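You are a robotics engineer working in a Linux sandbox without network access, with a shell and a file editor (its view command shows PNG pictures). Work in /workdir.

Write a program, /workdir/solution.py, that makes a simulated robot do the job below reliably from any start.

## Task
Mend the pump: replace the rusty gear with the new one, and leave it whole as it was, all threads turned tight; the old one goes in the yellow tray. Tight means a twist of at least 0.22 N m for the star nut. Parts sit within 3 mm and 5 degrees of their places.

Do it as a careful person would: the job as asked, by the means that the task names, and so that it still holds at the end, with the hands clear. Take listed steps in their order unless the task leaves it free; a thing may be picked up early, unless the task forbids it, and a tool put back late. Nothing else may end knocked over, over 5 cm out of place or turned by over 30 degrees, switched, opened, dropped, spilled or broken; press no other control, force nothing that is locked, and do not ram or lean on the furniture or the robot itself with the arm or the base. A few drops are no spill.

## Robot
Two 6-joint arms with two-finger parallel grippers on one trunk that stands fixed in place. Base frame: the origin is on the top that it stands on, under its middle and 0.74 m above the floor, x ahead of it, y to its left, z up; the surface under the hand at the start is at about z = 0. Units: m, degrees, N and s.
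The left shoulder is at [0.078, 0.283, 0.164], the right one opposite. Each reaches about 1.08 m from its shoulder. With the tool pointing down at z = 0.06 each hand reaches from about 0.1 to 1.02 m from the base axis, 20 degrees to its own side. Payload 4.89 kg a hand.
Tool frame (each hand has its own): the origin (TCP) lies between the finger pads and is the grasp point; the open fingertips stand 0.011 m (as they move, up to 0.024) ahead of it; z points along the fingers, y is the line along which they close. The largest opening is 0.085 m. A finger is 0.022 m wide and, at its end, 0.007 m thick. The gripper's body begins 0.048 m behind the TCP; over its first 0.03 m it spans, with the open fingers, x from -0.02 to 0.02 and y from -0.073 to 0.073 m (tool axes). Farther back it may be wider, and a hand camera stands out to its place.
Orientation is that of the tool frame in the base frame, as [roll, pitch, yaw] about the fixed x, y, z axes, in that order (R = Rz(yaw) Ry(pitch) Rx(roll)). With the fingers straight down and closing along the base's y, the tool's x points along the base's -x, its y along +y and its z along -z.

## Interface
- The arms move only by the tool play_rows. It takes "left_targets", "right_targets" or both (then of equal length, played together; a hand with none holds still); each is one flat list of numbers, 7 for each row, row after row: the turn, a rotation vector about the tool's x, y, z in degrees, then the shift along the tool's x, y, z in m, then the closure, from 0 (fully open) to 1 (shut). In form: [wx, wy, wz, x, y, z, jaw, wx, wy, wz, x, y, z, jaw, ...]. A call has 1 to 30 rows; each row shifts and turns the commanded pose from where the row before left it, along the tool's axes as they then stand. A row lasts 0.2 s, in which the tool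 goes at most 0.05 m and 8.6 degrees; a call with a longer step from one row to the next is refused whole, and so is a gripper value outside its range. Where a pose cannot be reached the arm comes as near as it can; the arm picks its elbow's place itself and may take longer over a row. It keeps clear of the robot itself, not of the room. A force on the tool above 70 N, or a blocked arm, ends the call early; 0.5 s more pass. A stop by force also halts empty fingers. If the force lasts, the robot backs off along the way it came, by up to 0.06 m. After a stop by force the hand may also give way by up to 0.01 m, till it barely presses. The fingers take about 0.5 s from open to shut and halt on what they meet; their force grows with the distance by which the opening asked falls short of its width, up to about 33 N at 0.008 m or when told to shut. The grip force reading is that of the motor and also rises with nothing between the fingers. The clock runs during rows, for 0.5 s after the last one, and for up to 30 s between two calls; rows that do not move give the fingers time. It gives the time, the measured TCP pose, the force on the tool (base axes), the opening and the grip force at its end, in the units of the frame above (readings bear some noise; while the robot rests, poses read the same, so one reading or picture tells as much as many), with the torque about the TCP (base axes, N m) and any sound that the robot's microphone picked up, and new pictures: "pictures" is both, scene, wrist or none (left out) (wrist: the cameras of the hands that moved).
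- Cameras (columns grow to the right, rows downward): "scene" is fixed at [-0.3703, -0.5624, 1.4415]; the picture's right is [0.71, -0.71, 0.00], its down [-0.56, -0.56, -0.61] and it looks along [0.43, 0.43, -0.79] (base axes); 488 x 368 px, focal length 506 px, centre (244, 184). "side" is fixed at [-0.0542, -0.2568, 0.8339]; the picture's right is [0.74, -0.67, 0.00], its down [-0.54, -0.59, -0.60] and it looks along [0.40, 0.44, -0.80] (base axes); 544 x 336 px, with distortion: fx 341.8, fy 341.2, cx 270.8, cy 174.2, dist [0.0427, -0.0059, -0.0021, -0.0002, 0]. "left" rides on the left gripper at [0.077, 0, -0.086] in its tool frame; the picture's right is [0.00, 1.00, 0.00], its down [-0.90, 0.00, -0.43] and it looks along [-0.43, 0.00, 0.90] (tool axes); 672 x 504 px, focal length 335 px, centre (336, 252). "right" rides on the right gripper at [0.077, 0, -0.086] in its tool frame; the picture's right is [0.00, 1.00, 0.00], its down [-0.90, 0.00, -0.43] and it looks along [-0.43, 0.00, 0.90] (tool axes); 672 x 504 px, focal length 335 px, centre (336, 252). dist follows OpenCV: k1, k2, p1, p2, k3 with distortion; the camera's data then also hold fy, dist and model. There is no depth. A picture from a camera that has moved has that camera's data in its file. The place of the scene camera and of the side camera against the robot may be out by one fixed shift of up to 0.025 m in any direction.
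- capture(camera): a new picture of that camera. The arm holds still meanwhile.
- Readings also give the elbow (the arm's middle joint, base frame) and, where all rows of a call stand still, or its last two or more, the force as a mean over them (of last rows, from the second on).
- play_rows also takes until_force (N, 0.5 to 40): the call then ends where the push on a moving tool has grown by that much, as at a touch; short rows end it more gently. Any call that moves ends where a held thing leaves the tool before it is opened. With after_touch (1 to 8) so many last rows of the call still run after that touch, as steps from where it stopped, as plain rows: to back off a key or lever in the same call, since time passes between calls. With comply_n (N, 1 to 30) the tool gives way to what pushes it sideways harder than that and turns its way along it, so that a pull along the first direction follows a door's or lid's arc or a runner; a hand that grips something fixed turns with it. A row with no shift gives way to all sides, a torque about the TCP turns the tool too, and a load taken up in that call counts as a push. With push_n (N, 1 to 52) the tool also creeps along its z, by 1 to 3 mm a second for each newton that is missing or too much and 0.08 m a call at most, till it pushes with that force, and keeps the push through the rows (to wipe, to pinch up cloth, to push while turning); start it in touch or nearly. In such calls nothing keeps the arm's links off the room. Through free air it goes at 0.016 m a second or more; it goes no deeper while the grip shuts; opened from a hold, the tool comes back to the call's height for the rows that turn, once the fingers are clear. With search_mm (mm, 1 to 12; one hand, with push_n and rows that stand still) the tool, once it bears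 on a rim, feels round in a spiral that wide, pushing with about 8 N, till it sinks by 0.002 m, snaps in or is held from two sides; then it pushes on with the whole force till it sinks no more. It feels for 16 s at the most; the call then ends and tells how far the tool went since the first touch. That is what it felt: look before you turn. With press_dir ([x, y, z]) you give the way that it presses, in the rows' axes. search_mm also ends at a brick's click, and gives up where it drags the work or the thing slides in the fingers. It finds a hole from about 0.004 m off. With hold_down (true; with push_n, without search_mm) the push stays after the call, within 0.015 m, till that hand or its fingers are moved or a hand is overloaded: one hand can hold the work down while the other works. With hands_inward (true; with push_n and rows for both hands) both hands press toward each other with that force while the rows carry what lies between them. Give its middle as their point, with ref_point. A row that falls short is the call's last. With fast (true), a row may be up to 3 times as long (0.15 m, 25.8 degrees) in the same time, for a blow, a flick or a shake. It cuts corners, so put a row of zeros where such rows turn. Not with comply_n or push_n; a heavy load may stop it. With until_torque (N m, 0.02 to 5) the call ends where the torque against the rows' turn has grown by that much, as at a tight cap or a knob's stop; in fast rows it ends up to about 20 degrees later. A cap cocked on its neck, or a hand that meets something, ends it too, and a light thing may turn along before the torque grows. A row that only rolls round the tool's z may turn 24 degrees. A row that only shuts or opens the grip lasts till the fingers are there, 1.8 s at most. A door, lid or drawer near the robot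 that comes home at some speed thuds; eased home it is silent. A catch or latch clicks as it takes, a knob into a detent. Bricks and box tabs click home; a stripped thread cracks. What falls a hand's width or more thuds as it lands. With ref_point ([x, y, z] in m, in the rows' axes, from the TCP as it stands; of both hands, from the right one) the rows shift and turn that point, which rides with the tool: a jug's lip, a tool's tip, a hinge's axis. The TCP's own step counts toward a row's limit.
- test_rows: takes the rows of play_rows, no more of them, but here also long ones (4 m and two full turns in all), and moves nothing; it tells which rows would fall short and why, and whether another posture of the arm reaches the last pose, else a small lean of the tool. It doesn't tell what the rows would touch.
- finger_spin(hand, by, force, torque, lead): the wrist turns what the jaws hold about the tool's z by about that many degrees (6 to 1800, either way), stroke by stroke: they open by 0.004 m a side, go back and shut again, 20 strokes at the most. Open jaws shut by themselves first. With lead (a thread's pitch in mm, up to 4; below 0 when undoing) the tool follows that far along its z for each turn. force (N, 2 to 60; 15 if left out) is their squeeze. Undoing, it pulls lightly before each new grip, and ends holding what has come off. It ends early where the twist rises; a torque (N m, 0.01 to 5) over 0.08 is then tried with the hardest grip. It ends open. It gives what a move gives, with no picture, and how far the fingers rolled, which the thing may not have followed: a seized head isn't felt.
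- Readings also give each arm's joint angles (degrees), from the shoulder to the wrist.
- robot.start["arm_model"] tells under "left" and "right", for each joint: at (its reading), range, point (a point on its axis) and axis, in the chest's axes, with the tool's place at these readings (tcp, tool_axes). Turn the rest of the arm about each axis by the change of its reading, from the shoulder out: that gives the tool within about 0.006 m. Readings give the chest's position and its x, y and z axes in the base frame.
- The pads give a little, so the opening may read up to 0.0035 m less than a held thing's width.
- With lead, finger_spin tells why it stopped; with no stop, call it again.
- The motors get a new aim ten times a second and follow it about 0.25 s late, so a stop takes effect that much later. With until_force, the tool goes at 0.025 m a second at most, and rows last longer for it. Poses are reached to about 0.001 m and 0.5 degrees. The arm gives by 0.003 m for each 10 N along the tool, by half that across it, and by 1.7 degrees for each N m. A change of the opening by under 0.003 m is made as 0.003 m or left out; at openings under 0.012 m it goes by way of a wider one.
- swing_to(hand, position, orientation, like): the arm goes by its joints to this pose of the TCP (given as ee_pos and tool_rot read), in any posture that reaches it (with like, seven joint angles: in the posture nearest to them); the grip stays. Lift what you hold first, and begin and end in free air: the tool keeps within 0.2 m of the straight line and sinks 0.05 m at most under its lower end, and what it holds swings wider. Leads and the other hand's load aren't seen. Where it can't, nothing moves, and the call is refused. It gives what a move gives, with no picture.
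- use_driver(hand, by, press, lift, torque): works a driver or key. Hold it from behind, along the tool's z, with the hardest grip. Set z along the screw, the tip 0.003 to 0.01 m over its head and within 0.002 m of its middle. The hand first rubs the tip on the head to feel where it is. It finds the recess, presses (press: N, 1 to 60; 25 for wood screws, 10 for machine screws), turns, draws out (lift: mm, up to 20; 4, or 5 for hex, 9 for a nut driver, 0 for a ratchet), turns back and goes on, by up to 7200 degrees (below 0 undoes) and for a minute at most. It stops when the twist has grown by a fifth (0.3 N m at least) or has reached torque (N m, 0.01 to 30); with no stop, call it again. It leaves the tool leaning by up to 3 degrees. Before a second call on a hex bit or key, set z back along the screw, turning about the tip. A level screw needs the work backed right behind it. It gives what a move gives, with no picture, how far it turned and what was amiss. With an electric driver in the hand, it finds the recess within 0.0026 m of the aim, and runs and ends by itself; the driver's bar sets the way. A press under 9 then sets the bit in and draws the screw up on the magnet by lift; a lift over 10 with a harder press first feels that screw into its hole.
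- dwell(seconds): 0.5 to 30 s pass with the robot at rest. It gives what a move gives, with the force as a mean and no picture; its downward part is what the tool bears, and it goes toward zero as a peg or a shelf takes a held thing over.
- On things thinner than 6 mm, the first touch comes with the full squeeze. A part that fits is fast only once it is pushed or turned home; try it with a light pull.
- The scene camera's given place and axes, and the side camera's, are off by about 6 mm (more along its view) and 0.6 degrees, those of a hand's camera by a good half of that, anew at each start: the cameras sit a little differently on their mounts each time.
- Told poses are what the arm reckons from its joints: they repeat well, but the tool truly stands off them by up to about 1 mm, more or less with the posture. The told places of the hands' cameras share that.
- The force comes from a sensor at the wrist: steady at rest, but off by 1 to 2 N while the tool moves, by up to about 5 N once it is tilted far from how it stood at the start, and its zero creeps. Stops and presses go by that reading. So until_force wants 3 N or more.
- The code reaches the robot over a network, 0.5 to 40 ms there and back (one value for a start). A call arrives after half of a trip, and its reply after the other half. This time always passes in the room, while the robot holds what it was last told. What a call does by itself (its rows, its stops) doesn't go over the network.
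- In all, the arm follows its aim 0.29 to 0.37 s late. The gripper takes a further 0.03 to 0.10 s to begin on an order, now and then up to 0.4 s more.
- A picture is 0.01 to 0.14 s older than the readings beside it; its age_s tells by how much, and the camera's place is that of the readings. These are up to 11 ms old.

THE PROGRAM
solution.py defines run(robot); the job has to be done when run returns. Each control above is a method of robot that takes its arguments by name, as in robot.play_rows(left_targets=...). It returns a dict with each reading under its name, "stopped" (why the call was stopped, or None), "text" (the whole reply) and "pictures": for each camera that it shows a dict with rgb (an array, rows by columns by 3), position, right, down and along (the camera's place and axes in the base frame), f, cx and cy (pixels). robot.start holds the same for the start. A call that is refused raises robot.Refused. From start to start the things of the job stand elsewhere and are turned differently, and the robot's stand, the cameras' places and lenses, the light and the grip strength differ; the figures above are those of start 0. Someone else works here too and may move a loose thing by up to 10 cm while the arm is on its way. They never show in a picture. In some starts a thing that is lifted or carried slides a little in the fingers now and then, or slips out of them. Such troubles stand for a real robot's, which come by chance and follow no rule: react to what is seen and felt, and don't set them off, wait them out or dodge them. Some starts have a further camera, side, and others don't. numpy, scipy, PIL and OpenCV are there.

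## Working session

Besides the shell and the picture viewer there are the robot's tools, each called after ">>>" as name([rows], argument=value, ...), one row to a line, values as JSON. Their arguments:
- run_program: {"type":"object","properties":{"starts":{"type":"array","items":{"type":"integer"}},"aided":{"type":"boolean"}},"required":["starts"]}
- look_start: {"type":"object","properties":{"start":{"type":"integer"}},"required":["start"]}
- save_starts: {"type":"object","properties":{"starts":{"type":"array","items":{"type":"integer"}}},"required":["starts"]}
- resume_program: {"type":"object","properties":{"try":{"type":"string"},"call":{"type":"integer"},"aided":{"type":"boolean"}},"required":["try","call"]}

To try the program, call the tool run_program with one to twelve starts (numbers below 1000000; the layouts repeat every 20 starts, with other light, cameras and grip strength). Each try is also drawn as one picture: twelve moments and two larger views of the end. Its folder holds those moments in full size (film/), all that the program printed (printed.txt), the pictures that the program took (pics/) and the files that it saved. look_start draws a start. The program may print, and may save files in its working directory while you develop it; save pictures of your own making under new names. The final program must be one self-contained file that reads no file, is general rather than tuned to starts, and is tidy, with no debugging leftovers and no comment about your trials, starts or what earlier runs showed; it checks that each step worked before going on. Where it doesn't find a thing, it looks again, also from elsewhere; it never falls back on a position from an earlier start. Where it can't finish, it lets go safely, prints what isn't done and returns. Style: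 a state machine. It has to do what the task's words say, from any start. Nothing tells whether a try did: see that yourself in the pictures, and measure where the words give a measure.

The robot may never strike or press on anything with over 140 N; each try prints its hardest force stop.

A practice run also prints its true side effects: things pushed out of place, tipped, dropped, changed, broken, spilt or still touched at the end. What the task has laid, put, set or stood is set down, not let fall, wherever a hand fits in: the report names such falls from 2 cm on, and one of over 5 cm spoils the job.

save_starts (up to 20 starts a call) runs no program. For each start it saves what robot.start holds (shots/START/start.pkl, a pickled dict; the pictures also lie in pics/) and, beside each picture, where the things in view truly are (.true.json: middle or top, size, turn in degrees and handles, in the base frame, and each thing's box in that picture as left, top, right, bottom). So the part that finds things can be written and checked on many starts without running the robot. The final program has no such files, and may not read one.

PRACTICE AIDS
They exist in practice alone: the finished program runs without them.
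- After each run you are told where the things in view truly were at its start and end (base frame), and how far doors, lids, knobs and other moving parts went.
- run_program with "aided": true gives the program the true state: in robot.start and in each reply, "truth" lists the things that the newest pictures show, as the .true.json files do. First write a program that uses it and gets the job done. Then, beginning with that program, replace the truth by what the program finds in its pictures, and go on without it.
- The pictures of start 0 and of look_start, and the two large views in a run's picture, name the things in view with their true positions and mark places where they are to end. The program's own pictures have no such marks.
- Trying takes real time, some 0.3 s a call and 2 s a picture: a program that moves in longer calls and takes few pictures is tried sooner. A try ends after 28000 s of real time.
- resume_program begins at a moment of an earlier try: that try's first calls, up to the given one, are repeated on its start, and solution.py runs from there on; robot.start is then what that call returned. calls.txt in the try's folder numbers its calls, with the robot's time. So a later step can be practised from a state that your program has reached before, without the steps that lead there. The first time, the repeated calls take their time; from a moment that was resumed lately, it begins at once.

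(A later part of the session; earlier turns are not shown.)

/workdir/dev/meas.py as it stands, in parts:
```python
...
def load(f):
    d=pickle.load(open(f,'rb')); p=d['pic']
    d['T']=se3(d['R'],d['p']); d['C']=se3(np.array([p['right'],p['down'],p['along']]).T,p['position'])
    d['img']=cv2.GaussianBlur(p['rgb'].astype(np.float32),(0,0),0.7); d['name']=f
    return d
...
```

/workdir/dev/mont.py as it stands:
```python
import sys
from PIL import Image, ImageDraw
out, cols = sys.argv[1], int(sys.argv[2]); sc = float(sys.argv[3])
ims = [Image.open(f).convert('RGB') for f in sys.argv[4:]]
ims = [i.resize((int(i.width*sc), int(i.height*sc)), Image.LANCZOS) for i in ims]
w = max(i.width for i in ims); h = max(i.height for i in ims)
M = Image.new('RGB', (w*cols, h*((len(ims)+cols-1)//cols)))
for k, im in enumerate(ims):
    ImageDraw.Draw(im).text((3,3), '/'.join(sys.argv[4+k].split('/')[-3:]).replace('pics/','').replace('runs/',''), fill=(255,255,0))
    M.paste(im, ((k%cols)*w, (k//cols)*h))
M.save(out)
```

```bash
cd /workdir; R=runs/007_start0; python3 dev/mont.py v/m.png 3 0.8 $R/h1.png $R/h3.png $R/i0.png $R/i3.png $R/j0.png $R/j3.png; python3 -c "
import pickle
for n in 'h0 h1 h2 h3 i0 i3 j0 j3'.split():
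    d=pickle.load(open('$R/'+n+'.pkl','rb')); print(n,[(t['name'],t.get('centre'),t.get('yaw')) for t in d['truth'] if t['name'] in('bearing plate','pump cover')])"; sed -n '160,168p;208,218p' $R/calls.txt | tr '\n' ';'
```

```text
h0 [('bearing plate', [0.341, 0.031, 0.005], -90.0), ('pump cover', [0.163, 0.02, 0.009], -91.0)]
h1 [('bearing plate', [0.341, 0.031, 0.005], -90.0), ('pump cover', [0.163, 0.02, 0.009], -91.0)]
h2 [('bearing plate', [0.341, 0.031, 0.005], -90.0), ('pump cover', [0.163, 0.02, 0.009], -91.0)]
h3 [('bearing plate', [0.341, 0.031, 0.005], -90.0), ('pump cover', [0.163, 0.02, 0.009], -91.0)]
i0 [('bearing plate', [0.342, 0.107, 0.005], -102.0), ('pump cover', [0.163, 0.02, 0.009], -91.0)]
i3 [('bearing plate', [0.342, 0.107, 0.005], -102.0), ('pump cover', [0.163, 0.02, 0.009], -91.0)]
j0 [('bearing plate', [0.342, 0.107, 0.005], -102.0), ('pump cover', [0.142, 0.024, 0.01], -85.0)]
j3 [('bearing plate', [0.342, 0.107, 0.005], -102.0), ('pump cover', [0.14, 0.023, 0.009], -85.0)]
160 318.7 s play_rows;161 320.0 s play_rows;162 323.5 s play_rows;163 324.6 s play_rows;164 325.7 s play_rows;165 325.7 s capture;166 327.4 s play_rows;167 328.9 s play_rows;168 330.2 s play_rows;208 377.9 s play_rows;209 379.4 s play_rows;210 381.2 s play_rows;211 382.8 s play_rows;212 382.8 s capture;213 384.5 s play_rows;214 385.4 s play_rows;215 388.5 s play_rows;216 389.8 s play_rows;217 390.9 s play_rows;218 390.9 s capture;
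```

View /workdir/v/m.png

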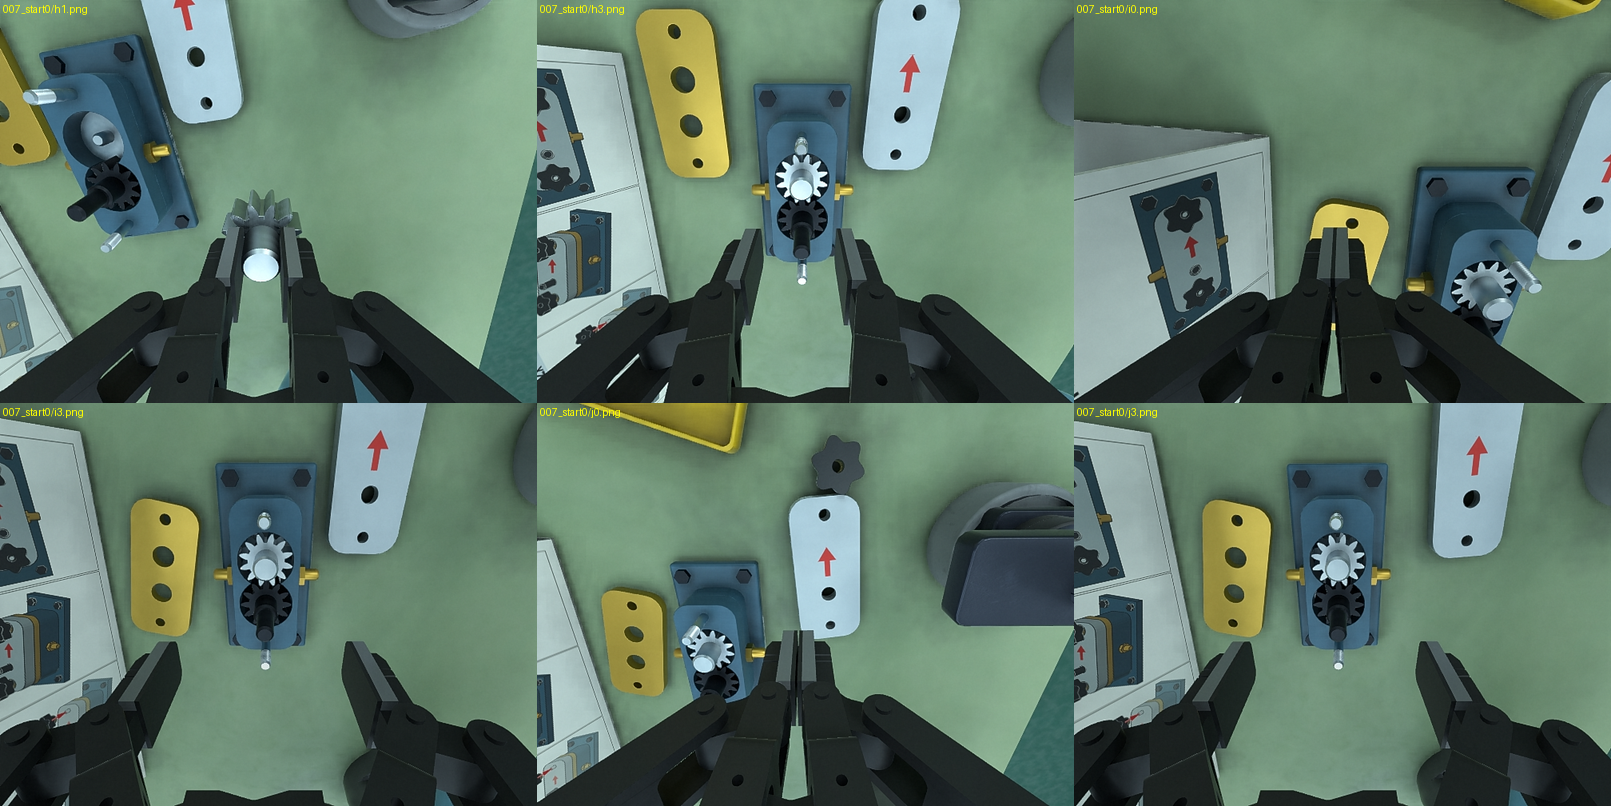

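```bash
cd /workdir; cat > dev/lib2.py <<'EOF'
import numpy as np, math, pickle, time
from scipy.spatial.transform import Rotation as Rot
from PIL import Image
np.set_printoptions(precision=4, suppress=True, linewidth=160)
def rpy(a): return Rot.from_euler('xyz', a, degrees=True).as_matrix()
def down(yaw, tilt=0.0):
    return Rot.from_euler('z', yaw, degrees=True).as_matrix() @ rpy([180, 0, 180]) @ Rot.from_euler('y', tilt, degrees=True).as_matrix()
def J(w): return 1 - w / 0.086
def tip(w): return float(np.interp(w, [0, 0.017, 0.038, 0.06, 0.0853], [0.0239, 0.024, 0.0225, 0.0186, 0.0105]))
def T(r, name): return [(t.get('centre'), t.get('yaw'), t.get('tilt')) for t in r['truth'] if t['name']==name]
def skew(v): return np.array([[0,-v[2],v[1]],[v[2],0,-v[0]],[-v[1],v[0],0]])
NOISE=np.diag([0.00035**2]*3+[0.0025**2]*3)
class Arm:
    def __init__(s, robot, side):
        s.r, s.side = robot, side
        s.last = robot.start
        s.jaw = J(s.w) if s.last[side+'_grasp_force']<5 else 1
        s.jaw=min(max(s.jaw,0),1)
        s.sync()
    def sync(s): s.cp, s.cR, s.P = s.p, s.R, NOISE.copy()
    @property
    def p(s): return np.array(s.last[s.side + '_ee_pos'], float)
    @property
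    def R(s): return rpy(s.last[s.side + '_tool_rot'])
    @property
    def F(s): return np.array(s.last.get(s.side + '_mean force', s.last[s.side + '_wrist_force']), float)
    @property
    def M(s): return np.array(s.last[s.side + '_moment'], float)
    @property
    def w(s): return s.last[s.side + '_gripper_width']
    def rows(s, p, R, jaw=None, step=0.045, turn=8.0):
        p0, R0 = s.cp, s.cR
        jaw = s.jaw if jaw is None else jaw
        w = Rot.from_matrix(R0.T @ R).as_rotvec(degrees=True)
        n = max(1, math.ceil(np.linalg.norm(p - p0) / step), math.ceil(np.linalg.norm(w) / turn))
        out = []; Rk = R0
        for k in range(n):
            out.append([*(w / n), *(Rk.T @ (p - p0) / n), jaw])
            Rk = Rk @ Rot.from_rotvec(w / n, degrees=True).as_matrix()
        return out
    def play(s, rows, free=False, **kw):
        for i in range(0, len(rows), 30):
            s.last = s.r.play_rows(**{s.side + '_targets': [float(v) for r in rows[i:i + 30] for v in r]}, **kw)
            p0=s.cp
            for r in rows[i:i+30]:
                s.cp = s.cp + s.cR @ np.array(r[3:6]); s.cR = s.cR @ Rot.from_rotvec(r[:3], degrees=True).as_matrix()
            A=np.eye(6); A[:3,3:]=-skew(s.cp-p0); s.P=A@s.P@A.T+0.02*NOISE
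            st=s.last['stopped']
            if st:
                if 'as was asked' not in st: print('  stopped:', st[:250])
                if "row's line" in st and 'until_torque' not in kw:
                    u=(s.cp-p0)/np.linalg.norm(s.cp-p0); s.cp=p0+u*(u@(s.p-p0))
                else: s.sync()
                break
            if 'push_n' in kw: s.sync()
            if free:
                e=np.r_[s.p-s.cp, Rot.from_matrix(s.R@s.cR.T).as_rotvec()]
                if np.linalg.norm(e[:3])>0.0016: print('  big innovation',e[:3]*1e3); s.P=s.P+10*NOISE
                K=s.P@np.linalg.inv(s.P+NOISE); d=K@e; s.P=s.P-K@s.P
                s.cp=s.cp+d[:3]; s.cR=Rot.from_rotvec(d[3:]).as_matrix()@s.cR
        s.jaw = rows[-1][6]
        return s.last
    def show(s, tag=''):
        print(tag, 'p', s.p, 'e', ((s.p-s.cp)*1000).round(1), 'yaw', s.last[s.side+'_tool_rot'], 'F', s.F.round(1), 'M', s.M, 'w', s.w, s.last[s.side+'_grasp_force'], s.last.get('sound',''))
    def go(s, p, R=None, jaw=None, step=0.045, free=True, **kw):
        p = np.array(p, float); R = s.cR if R is None else R
        s.play(s.rows(p, R, jaw, step), free=free, **kw)
        return s.last
    def grip(s, jaw):
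        s.play([[0,0,0,0,0,0,jaw]])
    def snap(s, name):
        r = s.r.capture(camera=s.side)
        pic = r['pictures'][s.side]
        Image.fromarray(pic['rgb']).save(name + '.png')
        pickle.dump(dict(pic=pic, p=s.p, R=s.R, w=s.w, truth=r.get('truth')), open(name + '.pkl', 'wb'))
        return r
def roll(deg, dz, jaw):
    n = math.ceil(abs(deg)/24)
    return [[0,0,deg/n,0,0,dz/n,jaw]]*n
def still(n, jaw): return [[0,0,0,0,0,0,jaw]]*n
EOF
cat dev/lib2.py > solution.py; cat >> solution.py <<'EOF'
def pick(a,name,tipz,w,op,near,tag,per=180):
    for k in range(3):
        a.go([*a.cp[:2],0.16]); a.go([*near,0.16],down(90),jaw=J(op))
        c,y,_=min(T(a.snap(tag+'0'),name),key=lambda t:np.hypot(t[0][0]-near[0],t[0][1]-near[1])); near=c[:2]
        yaw=90+((y+180-90+per/2)%per-per/2)
        a.go([*c[:2],0.16],down(yaw)); a.go([*c[:2],0.075],down(yaw))
        c2,y,_=min(T(a.snap(tag+'1'),name),key=lambda t:np.hypot(t[0][0]-near[0],t[0][1]-near[1]))
        if np.hypot(c2[0]-c[0],c2[1]-c[1])>0.002: print('moved',c,c2); near=c2[:2]; continue
        a.go([*c[:2],tipz+tip(w)],down(yaw),step=0.005,until_force=6); a.grip(1); a.show('gripped'); a.snap(tag+'2')
        z=a.p[2]
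        a.go([*c[:2],0.16],step=0.02); a.show('lifted'); a.snap(tag+'3')
        if abs(a.w-w)<0.003: return z
def run(robot):
    a = Arm(robot, 'right')
    z=pick(a,'bearing plate',0.002,0.058,0.072,[0.3408,0.03],'p')
    a.go([0.245,0.1,0.16],down(90))
    for dx,dy,ph in [(0,0,0),(1.2,0,0),(2,0,0),(0,1.2,0),(0,2,0),(0,0,1.5),(0,0,3),(0,0,0)]:
        xy=[0.245+dx/1e3,0.1+dy/1e3]
        a.go([*xy,z+0.092], down(90+ph)); e=(a.p[:2]-[0.245,0.1])*1e3
        a.play([[0,0,0,0,0,0.003,1]]*15, until_force=10)
        print('TRY',dx,dy,ph,'start',e,'end',(a.p[:2]-[0.245,0.1])*1e3,'bottom z %.1f'%((a.p[2]-z)*1e3),a.last['right_tool_rot'],a.F, T(a.snap('i1'),'bearing plate'))
        a.go([*a.cp[:2],z+0.092],step=0.01)
    a.play([[0,0,0,0,0,0.003,1]]*15, until_force=10); a.show('in')
    a.grip(J(0.075)); a.go([0.245,0.1,0.16]); r=a.snap('i3'); print(T(r,'bearing plate'))
    z=pick(a,'pump cover',0.004,0.058,0.065,[0.163,0.02],'c')
    a.go([0.245,0.1,0.16],down(90)); a.go([0.245,0.1,z+0.101],down(90))
    a.play([[0,0,0,0,0,0.003,1]]*15, until_force=10); a.show('in'); print('bottom',a.p[2]-z)
    a.grip(J(0.075)); a.go([0.245,0.1,0.16]); r=a.snap('j3'); print(T(r,'pump cover'),T(r,'star nut'))
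    z=pick(a,'star nut',0.011,0.036,0.05,[0.141,-0.13],'n',60)
    a.go([0.245,0.049,0.16],down(210)); a.go([0.245,0.049,z+0.092],down(210))
    a.play([[0,0,0,0,0,0.001,1]]*10, until_force=5); a.show('on'); print('bottom',a.p[2]-z, T(a.snap('n4'),'star nut'))
EOF
```

```text
(no output)
```

>>> resume_program(try="007_start0", call=165, aided=true)

```text
start 0: the program ran to its end; ended at 455 s after 102 calls; force stops 0; side effects: op nut1 is still touched; picture: runs/008_start0/film.png
truly, at the start (base frame, m): drive gear middle [0.245, 0.118, 0.063], turned -90.0 degrees; new gear middle [0.128, 0.132, 0.02], turned -24.0 degrees; bearing plate middle [0.245, 0.1, 0.055], turned -90.0 degrees; pump cover middle [0.245, 0.1, 0.069], turned -90.0 degrees; star nut middle [0.245, 0.151, 0.089], turned -90.0 degrees; star nut middle [0.245, 0.049, 0.089], turned -90.0 degrees; repair tool box lid middle [0.589, -0.33, 0.167], turned to -0.0 degrees (shut 0.0, open 105.0); leaflet middle [0.499, 0.195, 0.133], turned -95.0 degrees; repair tool box middle [0.59, -0.33, 0.062], turned -90.0 degrees; worn parts tray middle [0.272, -0.151, 0.013], turned 163.0 degrees
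truly, at the end (base frame, m): drive gear middle [0.245, 0.118, 0.063], turned -90.0 degrees; new gear middle [0.245, 0.082, 0.05], turned -14.0 degrees; bearing plate middle [0.245, 0.099, 0.055], turned -90.0 degrees; pump cover middle [0.245, 0.1, 0.069], turned -90.0 degrees; star nut middle [0.245, 0.049, 0.097], turned 90.0 degrees; star nut middle [0.129, -0.072, 0.011], turned -4.0 degrees; rusty gear middle [0.272, -0.151, 0.024], turned -75.0 degrees; yellow tray top [0.272, -0.151, 0.004], turned 163.0 degrees; worn parts tray middle [0.272, -0.151, 0.013], turned 163.0 degrees; leaflet middle [0.499, 0.195, 0.133], turned -95.0 degrees
truly, parts that move: repair tool box lid turns from 0 (shut) to 105 (open) degrees: -0 at the start, -0 to -0 on the way, -0 at the end
tom z 49.9 [-179.9, 0.0, -90.1] [ 0.3  0.1 -5.3] [([0.245, 0.1, 0.055], -90.0, 0)]
TRY 1.2 0 0 start [1.4 0. ] end [0.7 0.3] bottom z 49.8 [-179.9, 0.0, -90.0] [-0.8 -0.3 -5.8] [([0.246, 0.1, 0.055], -90.0, 0)]
TRY 2 0 0 start [2.  0.1] end [1.9 0.2] bottom z 86.4 [-179.9, 0.0, -90.1] [ 0.2 -0.3 -5.6] [([0.247, 0.1, 0.091], -90.0, 0)]
TRY 0 1.2 0 start [0.5 1.5] end [0. 1.] bottom z 68.7 [-179.9, 0.4, -90.1] [ 0.5  0.1 -5.4] [([0.245, 0.101, 0.074], -90.0, 1)]
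TRY 0 2 0 start [0.  2.3] end [0.1 1.4] bottom z 50.0 [179.9, 0.0, -89.8] [ 0.5 -0.8 -5.3] [([0.245, 0.101, 0.055], -90.0, 0)]
TRY 0 0 1.5 start [-0.4  0.1] end [-0.3  0.2] bottom z 85.9 [179.9, -0.1, -88.6] [ 1.   0.1 -5.1] [([0.245, 0.099, 0.091], -89.0, 0)]
TRY 0 0 3 start [-0.1 -0.1] end [-0.6  0.1] bottom z 86.3 [179.9, -0.1, -87.0] [ 0.2 -0.1 -5.8] [([0.245, 0.099, 0.091], -87.0, 0)]
TRY 0 0 0 start [-0.2  0.2] end [0.1 0.3] bottom z 49.9 [179.9, -0.1, -89.7] [ 0.3 -0.1 -5.1] [([0.245, 0.1, 0.055], -90.0, 0)]
in p [0.2449 0.1    0.0714] e [-0.  0. -0.] yaw [179.9, -0.1, -89.7] F [-0.4  0.  -5.6] M [-0.01 -0.07 -0.01] w 0.058 32.9 
[([0.245, 0.099, 0.055], -90.0, 0)]
gripped p [0.1634 0.0201 0.0244] e [0.3 0.1 1.4] yaw [-179.5, 0.1, -91.1] F [-0.  -1.3  3.3] M [ 0.16 -0.11  0.  ] w 0.058 32.3 
  stopped: stopped in row 7 (right hand): the held thing left the tool; the commanded pose is now the measured one
lifted p [0.1631 0.0197 0.1444] e [0. 0. 0.] yaw [-179.7, 0.0, -91.1] F [ 0.   0.  -0.7] M [-0.01 -0.02 -0.02] w 0.0 20.5 
gripped p [0.1498 0.0244 0.0228] e [-0.2  0.2 -0.1] yaw [-179.8, 0.1, -81.0] F [ 0.2 -0.8  0.6] M [ 0.19 -0.09  0.03] w 0.058 32.7 
lifted p [0.1497 0.0239 0.1602] e [-0.2 -0.1  0.2] yaw [179.9, -0.1, -81.0] F [ 0.2 -0.5 -3.8] M [ 0.08  0.02 -0.02] w 0.058 32.9 
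in p [0.2452 0.1006 0.0828] e [ 0.3  0.6 -0. ] yaw [-179.9, -0.1, -89.9] F [ 0.4 -0.4 -2. ] M [ 0.09  0.01 -0.01] w 0.058 32.5 
bottom 0.06
[([0.245, 0.1, 0.069], -90.0, 0)] [([0.142, -0.13, 0.011], -30.0, 0), ([0.129, -0.072, 0.011], -4.0, 0)]
gripped p [ 0.1417 -0.1297  0.0339] e [-0.3  0.2  0.2] yaw [-179.9, 0.0, -89.8] F [ 0.  -0.2  0.6] M [ 0.04  0.01 -0.02] w 0.0357 32.8 
lifted p [ 0.1416 -0.1298  0.1595] e [-0.3  0.2 -0.4] yaw [-179.9, 0.0, -89.8] F [ 0.1  0.  -0.9] M [ 0.02  0.   -0.04] w 0.0357 32.8 
on p [0.2445 0.0487 0.1194] e [-0.5 -0.3  0. ] yaw [-180.0, 0.2, 29.8] F [0.3 0.1 0.5] M [-0.04  0.06  0.  ] w 0.0357 32.6 
bottom 0.0855 [([0.245, 0.049, 0.097], 90.0, 0), ([0.129, -0.072, 0.011], -4.0, 0)]
```

```bash
cd /workdir; cut -c1-200 runs/008_start0/printed.txt | head -9; tail -1 runs/008_start0/calls.txt
```

```text
gripped p [0.3416 0.0322 0.0335] e [0.6 1.2 8.3] yaw [-180.0, 0.6, -89.7] F [-1.2 -0.7 18. ] M [-0.01  0.1  -0.03] w 0.0 23.1 
  stopped: stopped in row 3 (right hand): the held thing left the tool; the commanded pose is now the measured one
lifted p [0.3401 0.0311 0.0734] e [0. 0. 0.] yaw [179.8, 0.2, -89.7] F [ 0.1  0.5 -0.2] M [-0.07  0.02 -0.03] w 0.0 25.2 
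gripped p [0.3504 0.0994 0.0217] e [0.3 0.3 0.6] yaw [179.9, 0.0, -89.2] F [-0.3 -0.2  0.4] M [ 0.32 -0.02 -0.05] w 0.058 32.6 
lifted p [0.3497 0.0989 0.1599] e [-0.3 -0.1 -0.1] yaw [179.9, 0.0, -89.2] F [ 0.2  0.  -6.3] M [ 0.02  0.03 -0.02] w 0.058 33.2 
TRY 0 0 0 start [-0.2  0. ] end [0.3 0.6] bottom z 49.9 [-179.9, 0.0, -90.1] [ 0.3  0.1 -5.3] [([0.245, 0.1, 0.055], -90.0, 0)]
TRY 1.2 0 0 start [1.4 0. ] end [0.7 0.3] bottom z 49.8 [-179.9, 0.0, -90.0] [-0.8 -0.3 -5.8] [([0.246, 0.1, 0.055], -90.0, 0)]
TRY 2 0 0 start [2.  0.1] end [1.9 0.2] bottom z 86.4 [-179.9, 0.0, -90.1] [ 0.2 -0.3 -5.6] [([0.247, 0.1, 0.091], -90.0, 0)]
TRY 0 1.2 0 start [0.5 1.5] end [0. 1.] bottom z 68.7 [-179.9, 0.4, -90.1] [ 0.5  0.1 -5.4] [([0.245, 0.101, 0.074], -90.0, 1)]
267 455.1 s capture
```

```bash
cd /workdir; cat dev/lib2.py > solution.py; cat >> solution.py <<'EOF'
def run(robot):
    a = Arm(robot, 'right'); o=J(0.05); xy=[0.245,0.049]
    z=a.p[2]
    a.go([*xy,z-0.0015],down(210),free=False); a.show('pressed')
    a.play(roll(180,0.000625,1)+still(2,1)); a.show('turned')
    zc=a.cp[2]
    a.go([*xy,a.p[2]+0.003],free=False); a.play(still(2,1)); a.show('pull'); print(T(a.snap('t'),'star nut'))
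    a.go([*xy,a.p[2]],free=False)
    for k in range(10):
        a.play(still(1,o)+roll(-180,0,o)+still(1,o)+still(1,1)+roll(180,0.000625,1)+still(1,1)); a.show('stroke %d'%k)
    print(T(a.snap('t'),'star nut'))
    for k in range(4):
        a.play(still(1,o)+roll(-180,0,o)+still(1,o)+still(1,1)+still(2,1)); a.show('grip')
        a.play([[0,0,8,0,0,0.00125*8/360,1]]*22+[[0,0,4,0,0,0,1]], until_torque=0.08); a.show('stroke %d'%k)
        if a.last['stopped']: break
    print(a.last['text'][-700:]); print(T(a.snap('t'),'star nut'))
    for k in range(22):
        a.play([[0,0,3,0,0,0,1]]+still(2,1)); a.show('step')
    print(T(a.snap('t'),'star nut'))
    a.play(still(1,o)); a.show('open');  print(T(a.snap('t'),'star nut'))
EOF
```

```text
(no output)
```

>>> resume_program(try="008_start0", call=267, aided=true)

```text
start 0: the program ran to its end; ended at 591 s after 51 calls; force stops 0; side effects: none; picture: runs/009_start0/film.png
truly, at the start (base frame, m): drive gear middle [0.245, 0.118, 0.063], turned -90.0 degrees; new gear middle [0.128, 0.132, 0.02], turned -24.0 degrees; bearing plate middle [0.245, 0.1, 0.055], turned -90.0 degrees; pump cover middle [0.245, 0.1, 0.069], turned -90.0 degrees; star nut middle [0.245, 0.151, 0.089], turned -90.0 degrees; star nut middle [0.245, 0.049, 0.089], turned -90.0 degrees; repair tool box lid middle [0.589, -0.33, 0.167], turned to -0.0 degrees (shut 0.0, open 105.0); leaflet middle [0.499, 0.195, 0.133], turned -95.0 degrees; repair tool box middle [0.59, -0.33, 0.062], turned -90.0 degrees; worn parts tray middle [0.272, -0.151, 0.013], turned 163.0 degrees
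truly, at the end (base frame, m): drive gear middle [0.245, 0.118, 0.063], turned -90.0 degrees; new gear middle [0.245, 0.082, 0.05], turned -14.0 degrees; bearing plate middle [0.245, 0.099, 0.055], turned -90.0 degrees; pump cover middle [0.167, 0.02, 0.009], turned -91.0 degrees; star nut middle [0.131, -0.13, 0.011], turned -30.0 degrees; star nut middle [0.14, -0.06, 0.011], turned -30.0 degrees; rusty gear middle [0.272, -0.151, 0.024], turned -75.0 degrees; yellow tray top [0.272, -0.151, 0.004], turned 163.0 degrees; worn parts tray middle [0.272, -0.151, 0.013], turned 163.0 degrees; leaflet middle [0.499, 0.195, 0.133], turned -95.0 degrees
truly, parts that move: repair tool box lid turns from 0 (shut) to 105 (open) degrees: -0 at the start, -0 to -0 on the way, -0 at the end
0.5 0.2] yaw [-179.6, 0.0, -164.8] F [ 0.6 -0.2 -0.2] M [ 0.    0.11 -0.01] w 0.0 26.9 
step p [0.2452 0.0495 0.1188] e [0.2 0.5 0.1] yaw [-179.6, 0.0, -168.0] F [ 0.7 -0.7  0.2] M [ 0.14  0.1  -0.01] w 0.0 26.4 
step p [0.2452 0.0494 0.1187] e [ 0.2  0.4 -0. ] yaw [-179.8, 0.3, -170.9] F [ 0.4 -0.5 -0.3] M [ 0.06  0.05 -0.01] w 0.0 26.6 
step p [0.2453 0.0494 0.1186] e [ 0.3  0.4 -0.1] yaw [-179.8, 0.3, -173.7] F [ 0.5 -0.6 -0.1] M [0.13 0.06 0.  ] w 0.0 26.8 
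step p [0.2453 0.0494 0.1186] e [ 0.3  0.4 -0.1] yaw [-179.8, 0.3, -176.8] F [ 0.4 -0.3 -0.4] M [ 0.04  0.01 -0.01] w 0.0 26.3 
step p [0.2453 0.0494 0.1185] e [ 0.3  0.4 -0.2] yaw [-179.8, 0.3, -179.9] F [ 0.6 -0.2 -0.3] M [ 0.06  0.07 -0.01] w 0.0 26.6 
step p [0.2453 0.0494 0.1185] e [ 0.3  0.4 -0.2] yaw [-179.8, 0.3, 177.4] F [ 0.5 -0.4 -0.4] M [0.08 0.04 0.  ] w 0.0 26.7 
step p [0.2453 0.0494 0.1184] e [ 0.3  0.4 -0.3] yaw [-179.8, 0.3, 174.3] F [ 0.5 -0.2 -0.2] M [0.05 0.06 0.  ] w 0.0 26.8 
step p [0.2454 0.0494 0.1184] e [ 0.4  0.4 -0.3] yaw [-179.8, 0.3, 171.1] F [ 0.8 -0.4 -0.2] M [ 0.07  0.11 -0.01] w 0.0 26.4 
step p [0.2454 0.0494 0.1183] e [ 0.4  0.4 -0.4] yaw [-179.8, 0.3, 168.3] F [ 0.6 -0.3 -0.2] M [0.04 0.07 0.  ] w 0.0 26.4 
step p [0.2454 0.0494 0.1183] e [ 0.4  0.4 -0.4] yaw [-179.8, 0.3, 165.2] F [ 0.9 -0.2  0. ] M [0.05 0.13 0.  ] w 0.0 26.4 
step p [0.2454 0.0494 0.1182] e [ 0.4  0.4 -0.5] yaw [-179.8, 0.3, 162.1] F [ 0.4  0.2 -0.2] M [-0.03  0.01 -0.02] w 0.0 26.9 
step p [0.2454 0.0494 0.1182] e [ 0.4  0.4 -0.5] yaw [-179.8, 0.3, 159.5] F [0.5 0.  0.2] M [-0.01  0.05  0.  ] w 0.0 26.2 
step p [0.2454 0.0493 0.1184] e [ 0.4  0.3 -0.3] yaw [-179.8, 0.3, 156.2] F [ 0.1 -0.2 -0.4] M [ 0.05 -0.03 -0.01] w 0.0 26.1 
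step p [0.2454 0.0493 0.1184] e [ 0.4  0.3 -0.3] yaw [-179.8, 0.3, 153.2] F [ 0.4  0.2 -0.4] M [-0.03  0.03 -0.01] w 0.0 26.7 
step p [0.2453 0.0492 0.1184] e [ 0.3  0.2 -0.3] yaw [-179.8, 0.3, 150.0] F [ 0.8  0.  -0.1] M [ 0.02  0.1  -0.02] w 0.0 26.9 
step p [0.2454 0.0492 0.1184] e [ 0.4  0.2 -0.3] yaw [-179.8, 0.3, 147.2] F [ 0.5 -0.5 -0.4] M [ 0.08  0.04 -0.02] w 0.0 27.0 
step p [0.2454 0.0492 0.1184] e [ 0.4  0.2 -0.3] yaw [-179.8, 0.3, 144.3] F [ 0.8 -0.4  0. ] M [ 0.06  0.1  -0.01] w 0.0 26.6 
[([0.131, -0.13, 0.011], -30.0, 0), ([0.14, -0.06, 0.011], -30.0, 0)]
open p [0.2454 0.0492 0.1183] e [ 0.4  0.2 -0.4] yaw [-179.8, 0.3, 144.3] F [ 0.9 -0.3  0.1] M [ 0.07  0.09 -0.01] w 0.0496 0.1 
[([0.131, -0.13, 0.011], -30.0, 0), ([0.14, -0.06, 0.011], -30.0, 0)]
```

```bash
cd /workdir; cut -c1-200 runs/009_start0/printed.txt | grep -v "^left\|^chest\|^right_" | head -42
```

```text
pressed p [0.2452 0.0493 0.1257] e [ 0.2  0.3 -0.8] yaw [179.8, 0.2, 30.4] F [0.2 0.2 0.2] M [-0.02 -0.01 -0.01] w 0.0 26.9 
turned p [0.2452 0.0493 0.1252] e [ 0.2  0.3 -0.7] yaw [-179.9, -0.2, -149.6] F [ 0.3  0.1 -0. ] M [ 0.01  0.01 -0.02] w 0.0 26.8 
pull p [0.2451 0.0494 0.1274] e [ 0.1  0.4 -0.8] yaw [-179.9, -0.2, -149.6] F [ 0.  -0.1 -0.6] M [ 0.04 -0.01 -0.02] w 0.0 27.0 
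[([0.131, -0.13, 0.011], -30.0, 0), ([0.14, -0.06, 0.011], -30.0, 0)]
stroke 0 p [0.2456 0.0495 0.1257] e [ 0.6  0.5 -1.1] yaw [-179.9, 0.0, -150.0] F [ 0.7  0.  -0.5] M [-0.01  0.06 -0.01] w 0.0 26.4 
stroke 1 p [0.2452 0.0492 0.1256] e [ 0.2  0.2 -0.5] yaw [-179.8, 0.1, -149.9] F [ 0.3 -0.1  0.5] M [ 0.01  0.02 -0.01] w 0.0 26.9 
stroke 2 p [0.2452 0.0492 0.1244] e [ 0.2  0.2 -1.1] yaw [-179.7, 0.0, -149.8] F [ 0.4 -0.5  0.2] M [ 0.08  0.05 -0.01] w 0.0 26.0 
stroke 3 p [0.2453 0.0493 0.1235] e [ 0.3  0.3 -1.4] yaw [-179.7, 0.1, -149.9] F [ 0.5 -0.4  0. ] M [0.06 0.06 0.  ] w 0.0 26.7 
stroke 4 p [0.2454 0.0493 0.1231] e [ 0.4  0.3 -1.2] yaw [-179.7, -0.1, -149.8] F [ 0.5 -0.2  0.3] M [ 0.03  0.05 -0.02] w 0.0 26.9 
stroke 5 p [0.2454 0.049  0.1217] e [ 0.4  0.  -1.9] yaw [-179.8, 0.1, -149.9] F [ 0.8 -0.2 -0.5] M [ 0.04  0.1  -0.02] w 0.0 25.7 
stroke 6 p [0.2454 0.049  0.1212] e [ 0.4  0.  -1.8] yaw [-179.8, -0.1, -149.8] F [ 0.8 -0.1 -0.2] M [0.02 0.1  0.  ] w 0.0 22.7 
stroke 7 p [0.2454 0.049  0.1209] e [ 0.4  0.  -1.5] yaw [-179.8, 0.1, -149.8] F [ 0.5 -0.8 -0.2] M [ 0.1   0.06 -0.02] w 0.0 26.7 
stroke 8 p [0.2455 0.0491 0.1198] e [ 0.5  0.1 -2. ] yaw [-179.7, -0.1, -149.7] F [ 0.7 -0.2 -0.3] M [ 0.03  0.09 -0.01] w 0.0 26.1 
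stroke 9 p [0.2451 0.0495 0.1193] e [ 0.1  0.5 -1.8] yaw [-179.7, 0.0, -149.8] F [ 0.6 -0.4 -0.1] M [ 0.08  0.08 -0.01] w 0.0 21.2 
[([0.131, -0.13, 0.011], -30.0, 0), ([0.14, -0.06, 0.011], -30.0, 0)]
grip p [0.2449 0.0494 0.1186] e [-0.1  0.4 -2.5] yaw [180.0, -0.1, 30.2] F [ 0.3 -0.3  0.2] M [ 0.06  0.03 -0.01] w 0.0 23.8 
stroke 0 p [0.2451 0.0493 0.1181] e [ 0.1  0.3 -2.4] yaw [-179.7, -0.2, -149.7] F [ 0.6 -0.3 -0.7] M [0.06 0.07 0.  ] w 0.0 23.3 
grip p [0.2452 0.0494 0.1184] e [ 0.2  0.4 -2.1] yaw [179.9, 0.0, 30.4] F [ 0.4 -0.4 -0. ] M [0.07 0.02 0.  ] w 0.0 26.9 
stroke 1 p [0.2452 0.0492 0.1186] e [ 0.2  0.2 -1.3] yaw [-179.9, -0.1, -149.7] F [ 0.5 -0.2 -0.6] M [ 0.05  0.04 -0.01] w 0.0 26.6 
grip p [0.2452 0.0493 0.1182] e [ 0.2  0.3 -1.7] yaw [179.9, 0.1, 30.2] F [ 0.2 -0.4  0. ] M [ 0.08  0.   -0.01] w 0.0 25.3 
stroke 2 p [0.2453 0.0492 0.1183] e [ 0.3  0.2 -1. ] yaw [-179.8, 0.1, -149.9] F [ 0.8 -0.1  0.5] M [ 0.02  0.09 -0.01] w 0.0 25.1 
grip p [0.2453 0.0492 0.1187] e [ 0.3  0.2 -0.6] yaw [-180.0, -0.2, 30.3] F [ 0.4 -0.4 -0.5] M [0.13 0.02 0.  ] w 0.0 26.5 
stroke 3 p [0.2452 0.0496 0.1182] e [ 0.2  0.6 -0.5] yaw [-179.6, 0.0, -149.6] F [ 0.6 -0.4  0. ] M [0.06 0.06 0.  ] w 0.0 26.5 
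: [179.9, 0.1, 179.9]
right joints allow a turn about the tool's z of: [150.0, -190.0]
[([0.131, -0.13, 0.011], -30.0, 0), ([0.14, -0.06, 0.011], -30.0, 0)]
step p [0.2452 0.0496 0.1181] e [ 0.2  0.6 -0.6] yaw [-179.6, 0.0, -152.9] F [ 0.3 -0.3 -0. ] M [ 0.03  0.04 -0.01] w 0.0 26.5 
step p [0.2452 0.0496 0.1181] e [ 0.2  0.6 -0.6] yaw [-179.6, 0.0, -155.6] F [ 0.3 -0.4 -0.2] M [0.04 0.03 0.  ] w 0.0 26.4 
step p [0.2452 0.0495 0.1181] e [ 0.2  0.5 -0.6] yaw [-179.6, 0.0, -159.0] F [ 0.6 -0.3 -0.1] M [ 0.03  0.1  -0.01] w 0.0 26.5 
step p [0.2452 0.0495 0.1189] e [0.2 0.5 0.2] yaw [-179.6, 0.0, -162.0] F [ 0.6 -0.4 -0.1] M [0.05 0.07 0.  ] w 0.0 26.9 
step p [0.2452 0.0495 0.1189] e [0.2 0.5 0.2] yaw [-179.6, 0.0, -164.8] F [ 0.6 -0.2 -0.2] M [ 0.    0.11 -0.01] w 0.0 26.9 
step p [0.2452 0.0495 0.1188] e [0.2 0.5 0.1] yaw [-179.6, 0.0, -168.0] F [ 0.7 -0.7  0.2] M [ 0.14  0.1  -0.01] w 0.0 26.4 
step p [0.2452 0.0494 0.1187] e [ 0.2  0.4 -0. ] yaw [-179.8, 0.3, -170.9] F [ 0.4 -0.5 -0.3] M [ 0.06  0.05 -0.01] w 0.0 26.6 
step p [0.2453 0.0494 0.1186] e [ 0.3  0.4 -0.1] yaw [-179.8, 0.3, -173.7] F [ 0.5 -0.6 -0.1] M [0.13 0.06 0.  ] w 0.0 26.8 
step p [0.2453 0.0494 0.1186] e [ 0.3  0.4 -0.1] yaw [-179.8, 0.3, -176.8] F [ 0.4 -0.3 -0.4] M [ 0.04  0.01 -0.01] w 0.0 26.3 
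step p [0.2453 0.0494 0.1185] e [ 0.3  0.4 -0.2] yaw [-179.8, 0.3, -179.9] F [ 0.6 -0.2 -0.3] M [ 0.06  0.07 -0.01] w 0.0 26.6 
step p [0.2453 0.0494 0.1185] e [ 0.3  0.4 -0.2] yaw [-179.8, 0.3, 177.4] F [ 0.5 -0.4 -0.4] M [0.08 0.04 0.  ] w 0.0 26.7 
step p [0.2453 0.0494 0.1184] e [ 0.3  0.4 -0.3] yaw [-179.8, 0.3, 174.3] F [ 0.5 -0.2 -0.2] M [0.05 0.06 0.  ] w 0.0 26.8 
step p [0.2454 0.0494 0.1184] e [ 0.4  0.4 -0.3] yaw [-179.8, 0.3, 171.1] F [ 0.8 -0.4 -0.2] M [ 0.07  0.11 -0.01] w 0.0 26.4 
step p [0.2454 0.0494 0.1183] e [ 0.4  0.4 -0.4] yaw [-179.8, 0.3, 168.3] F [ 0.6 -0.3 -0.2] M [0.04 0.07 0.  ] w 0.0 26.4 
step p [0.2454 0.0494 0.1183] e [ 0.4  0.4 -0.4] yaw [-179.8, 0.3, 165.2] F [ 0.9 -0.2  0. ] M [0.05 0.13 0.  ] w 0.0 26.4 
step p [0.2454 0.0494 0.1182] e [ 0.4  0.4 -0.5] yaw [-179.8, 0.3, 162.1] F [ 0.4  0.2 -0.2] M [-0.03  0.01 -0.02] w 0.0 26.9 
```

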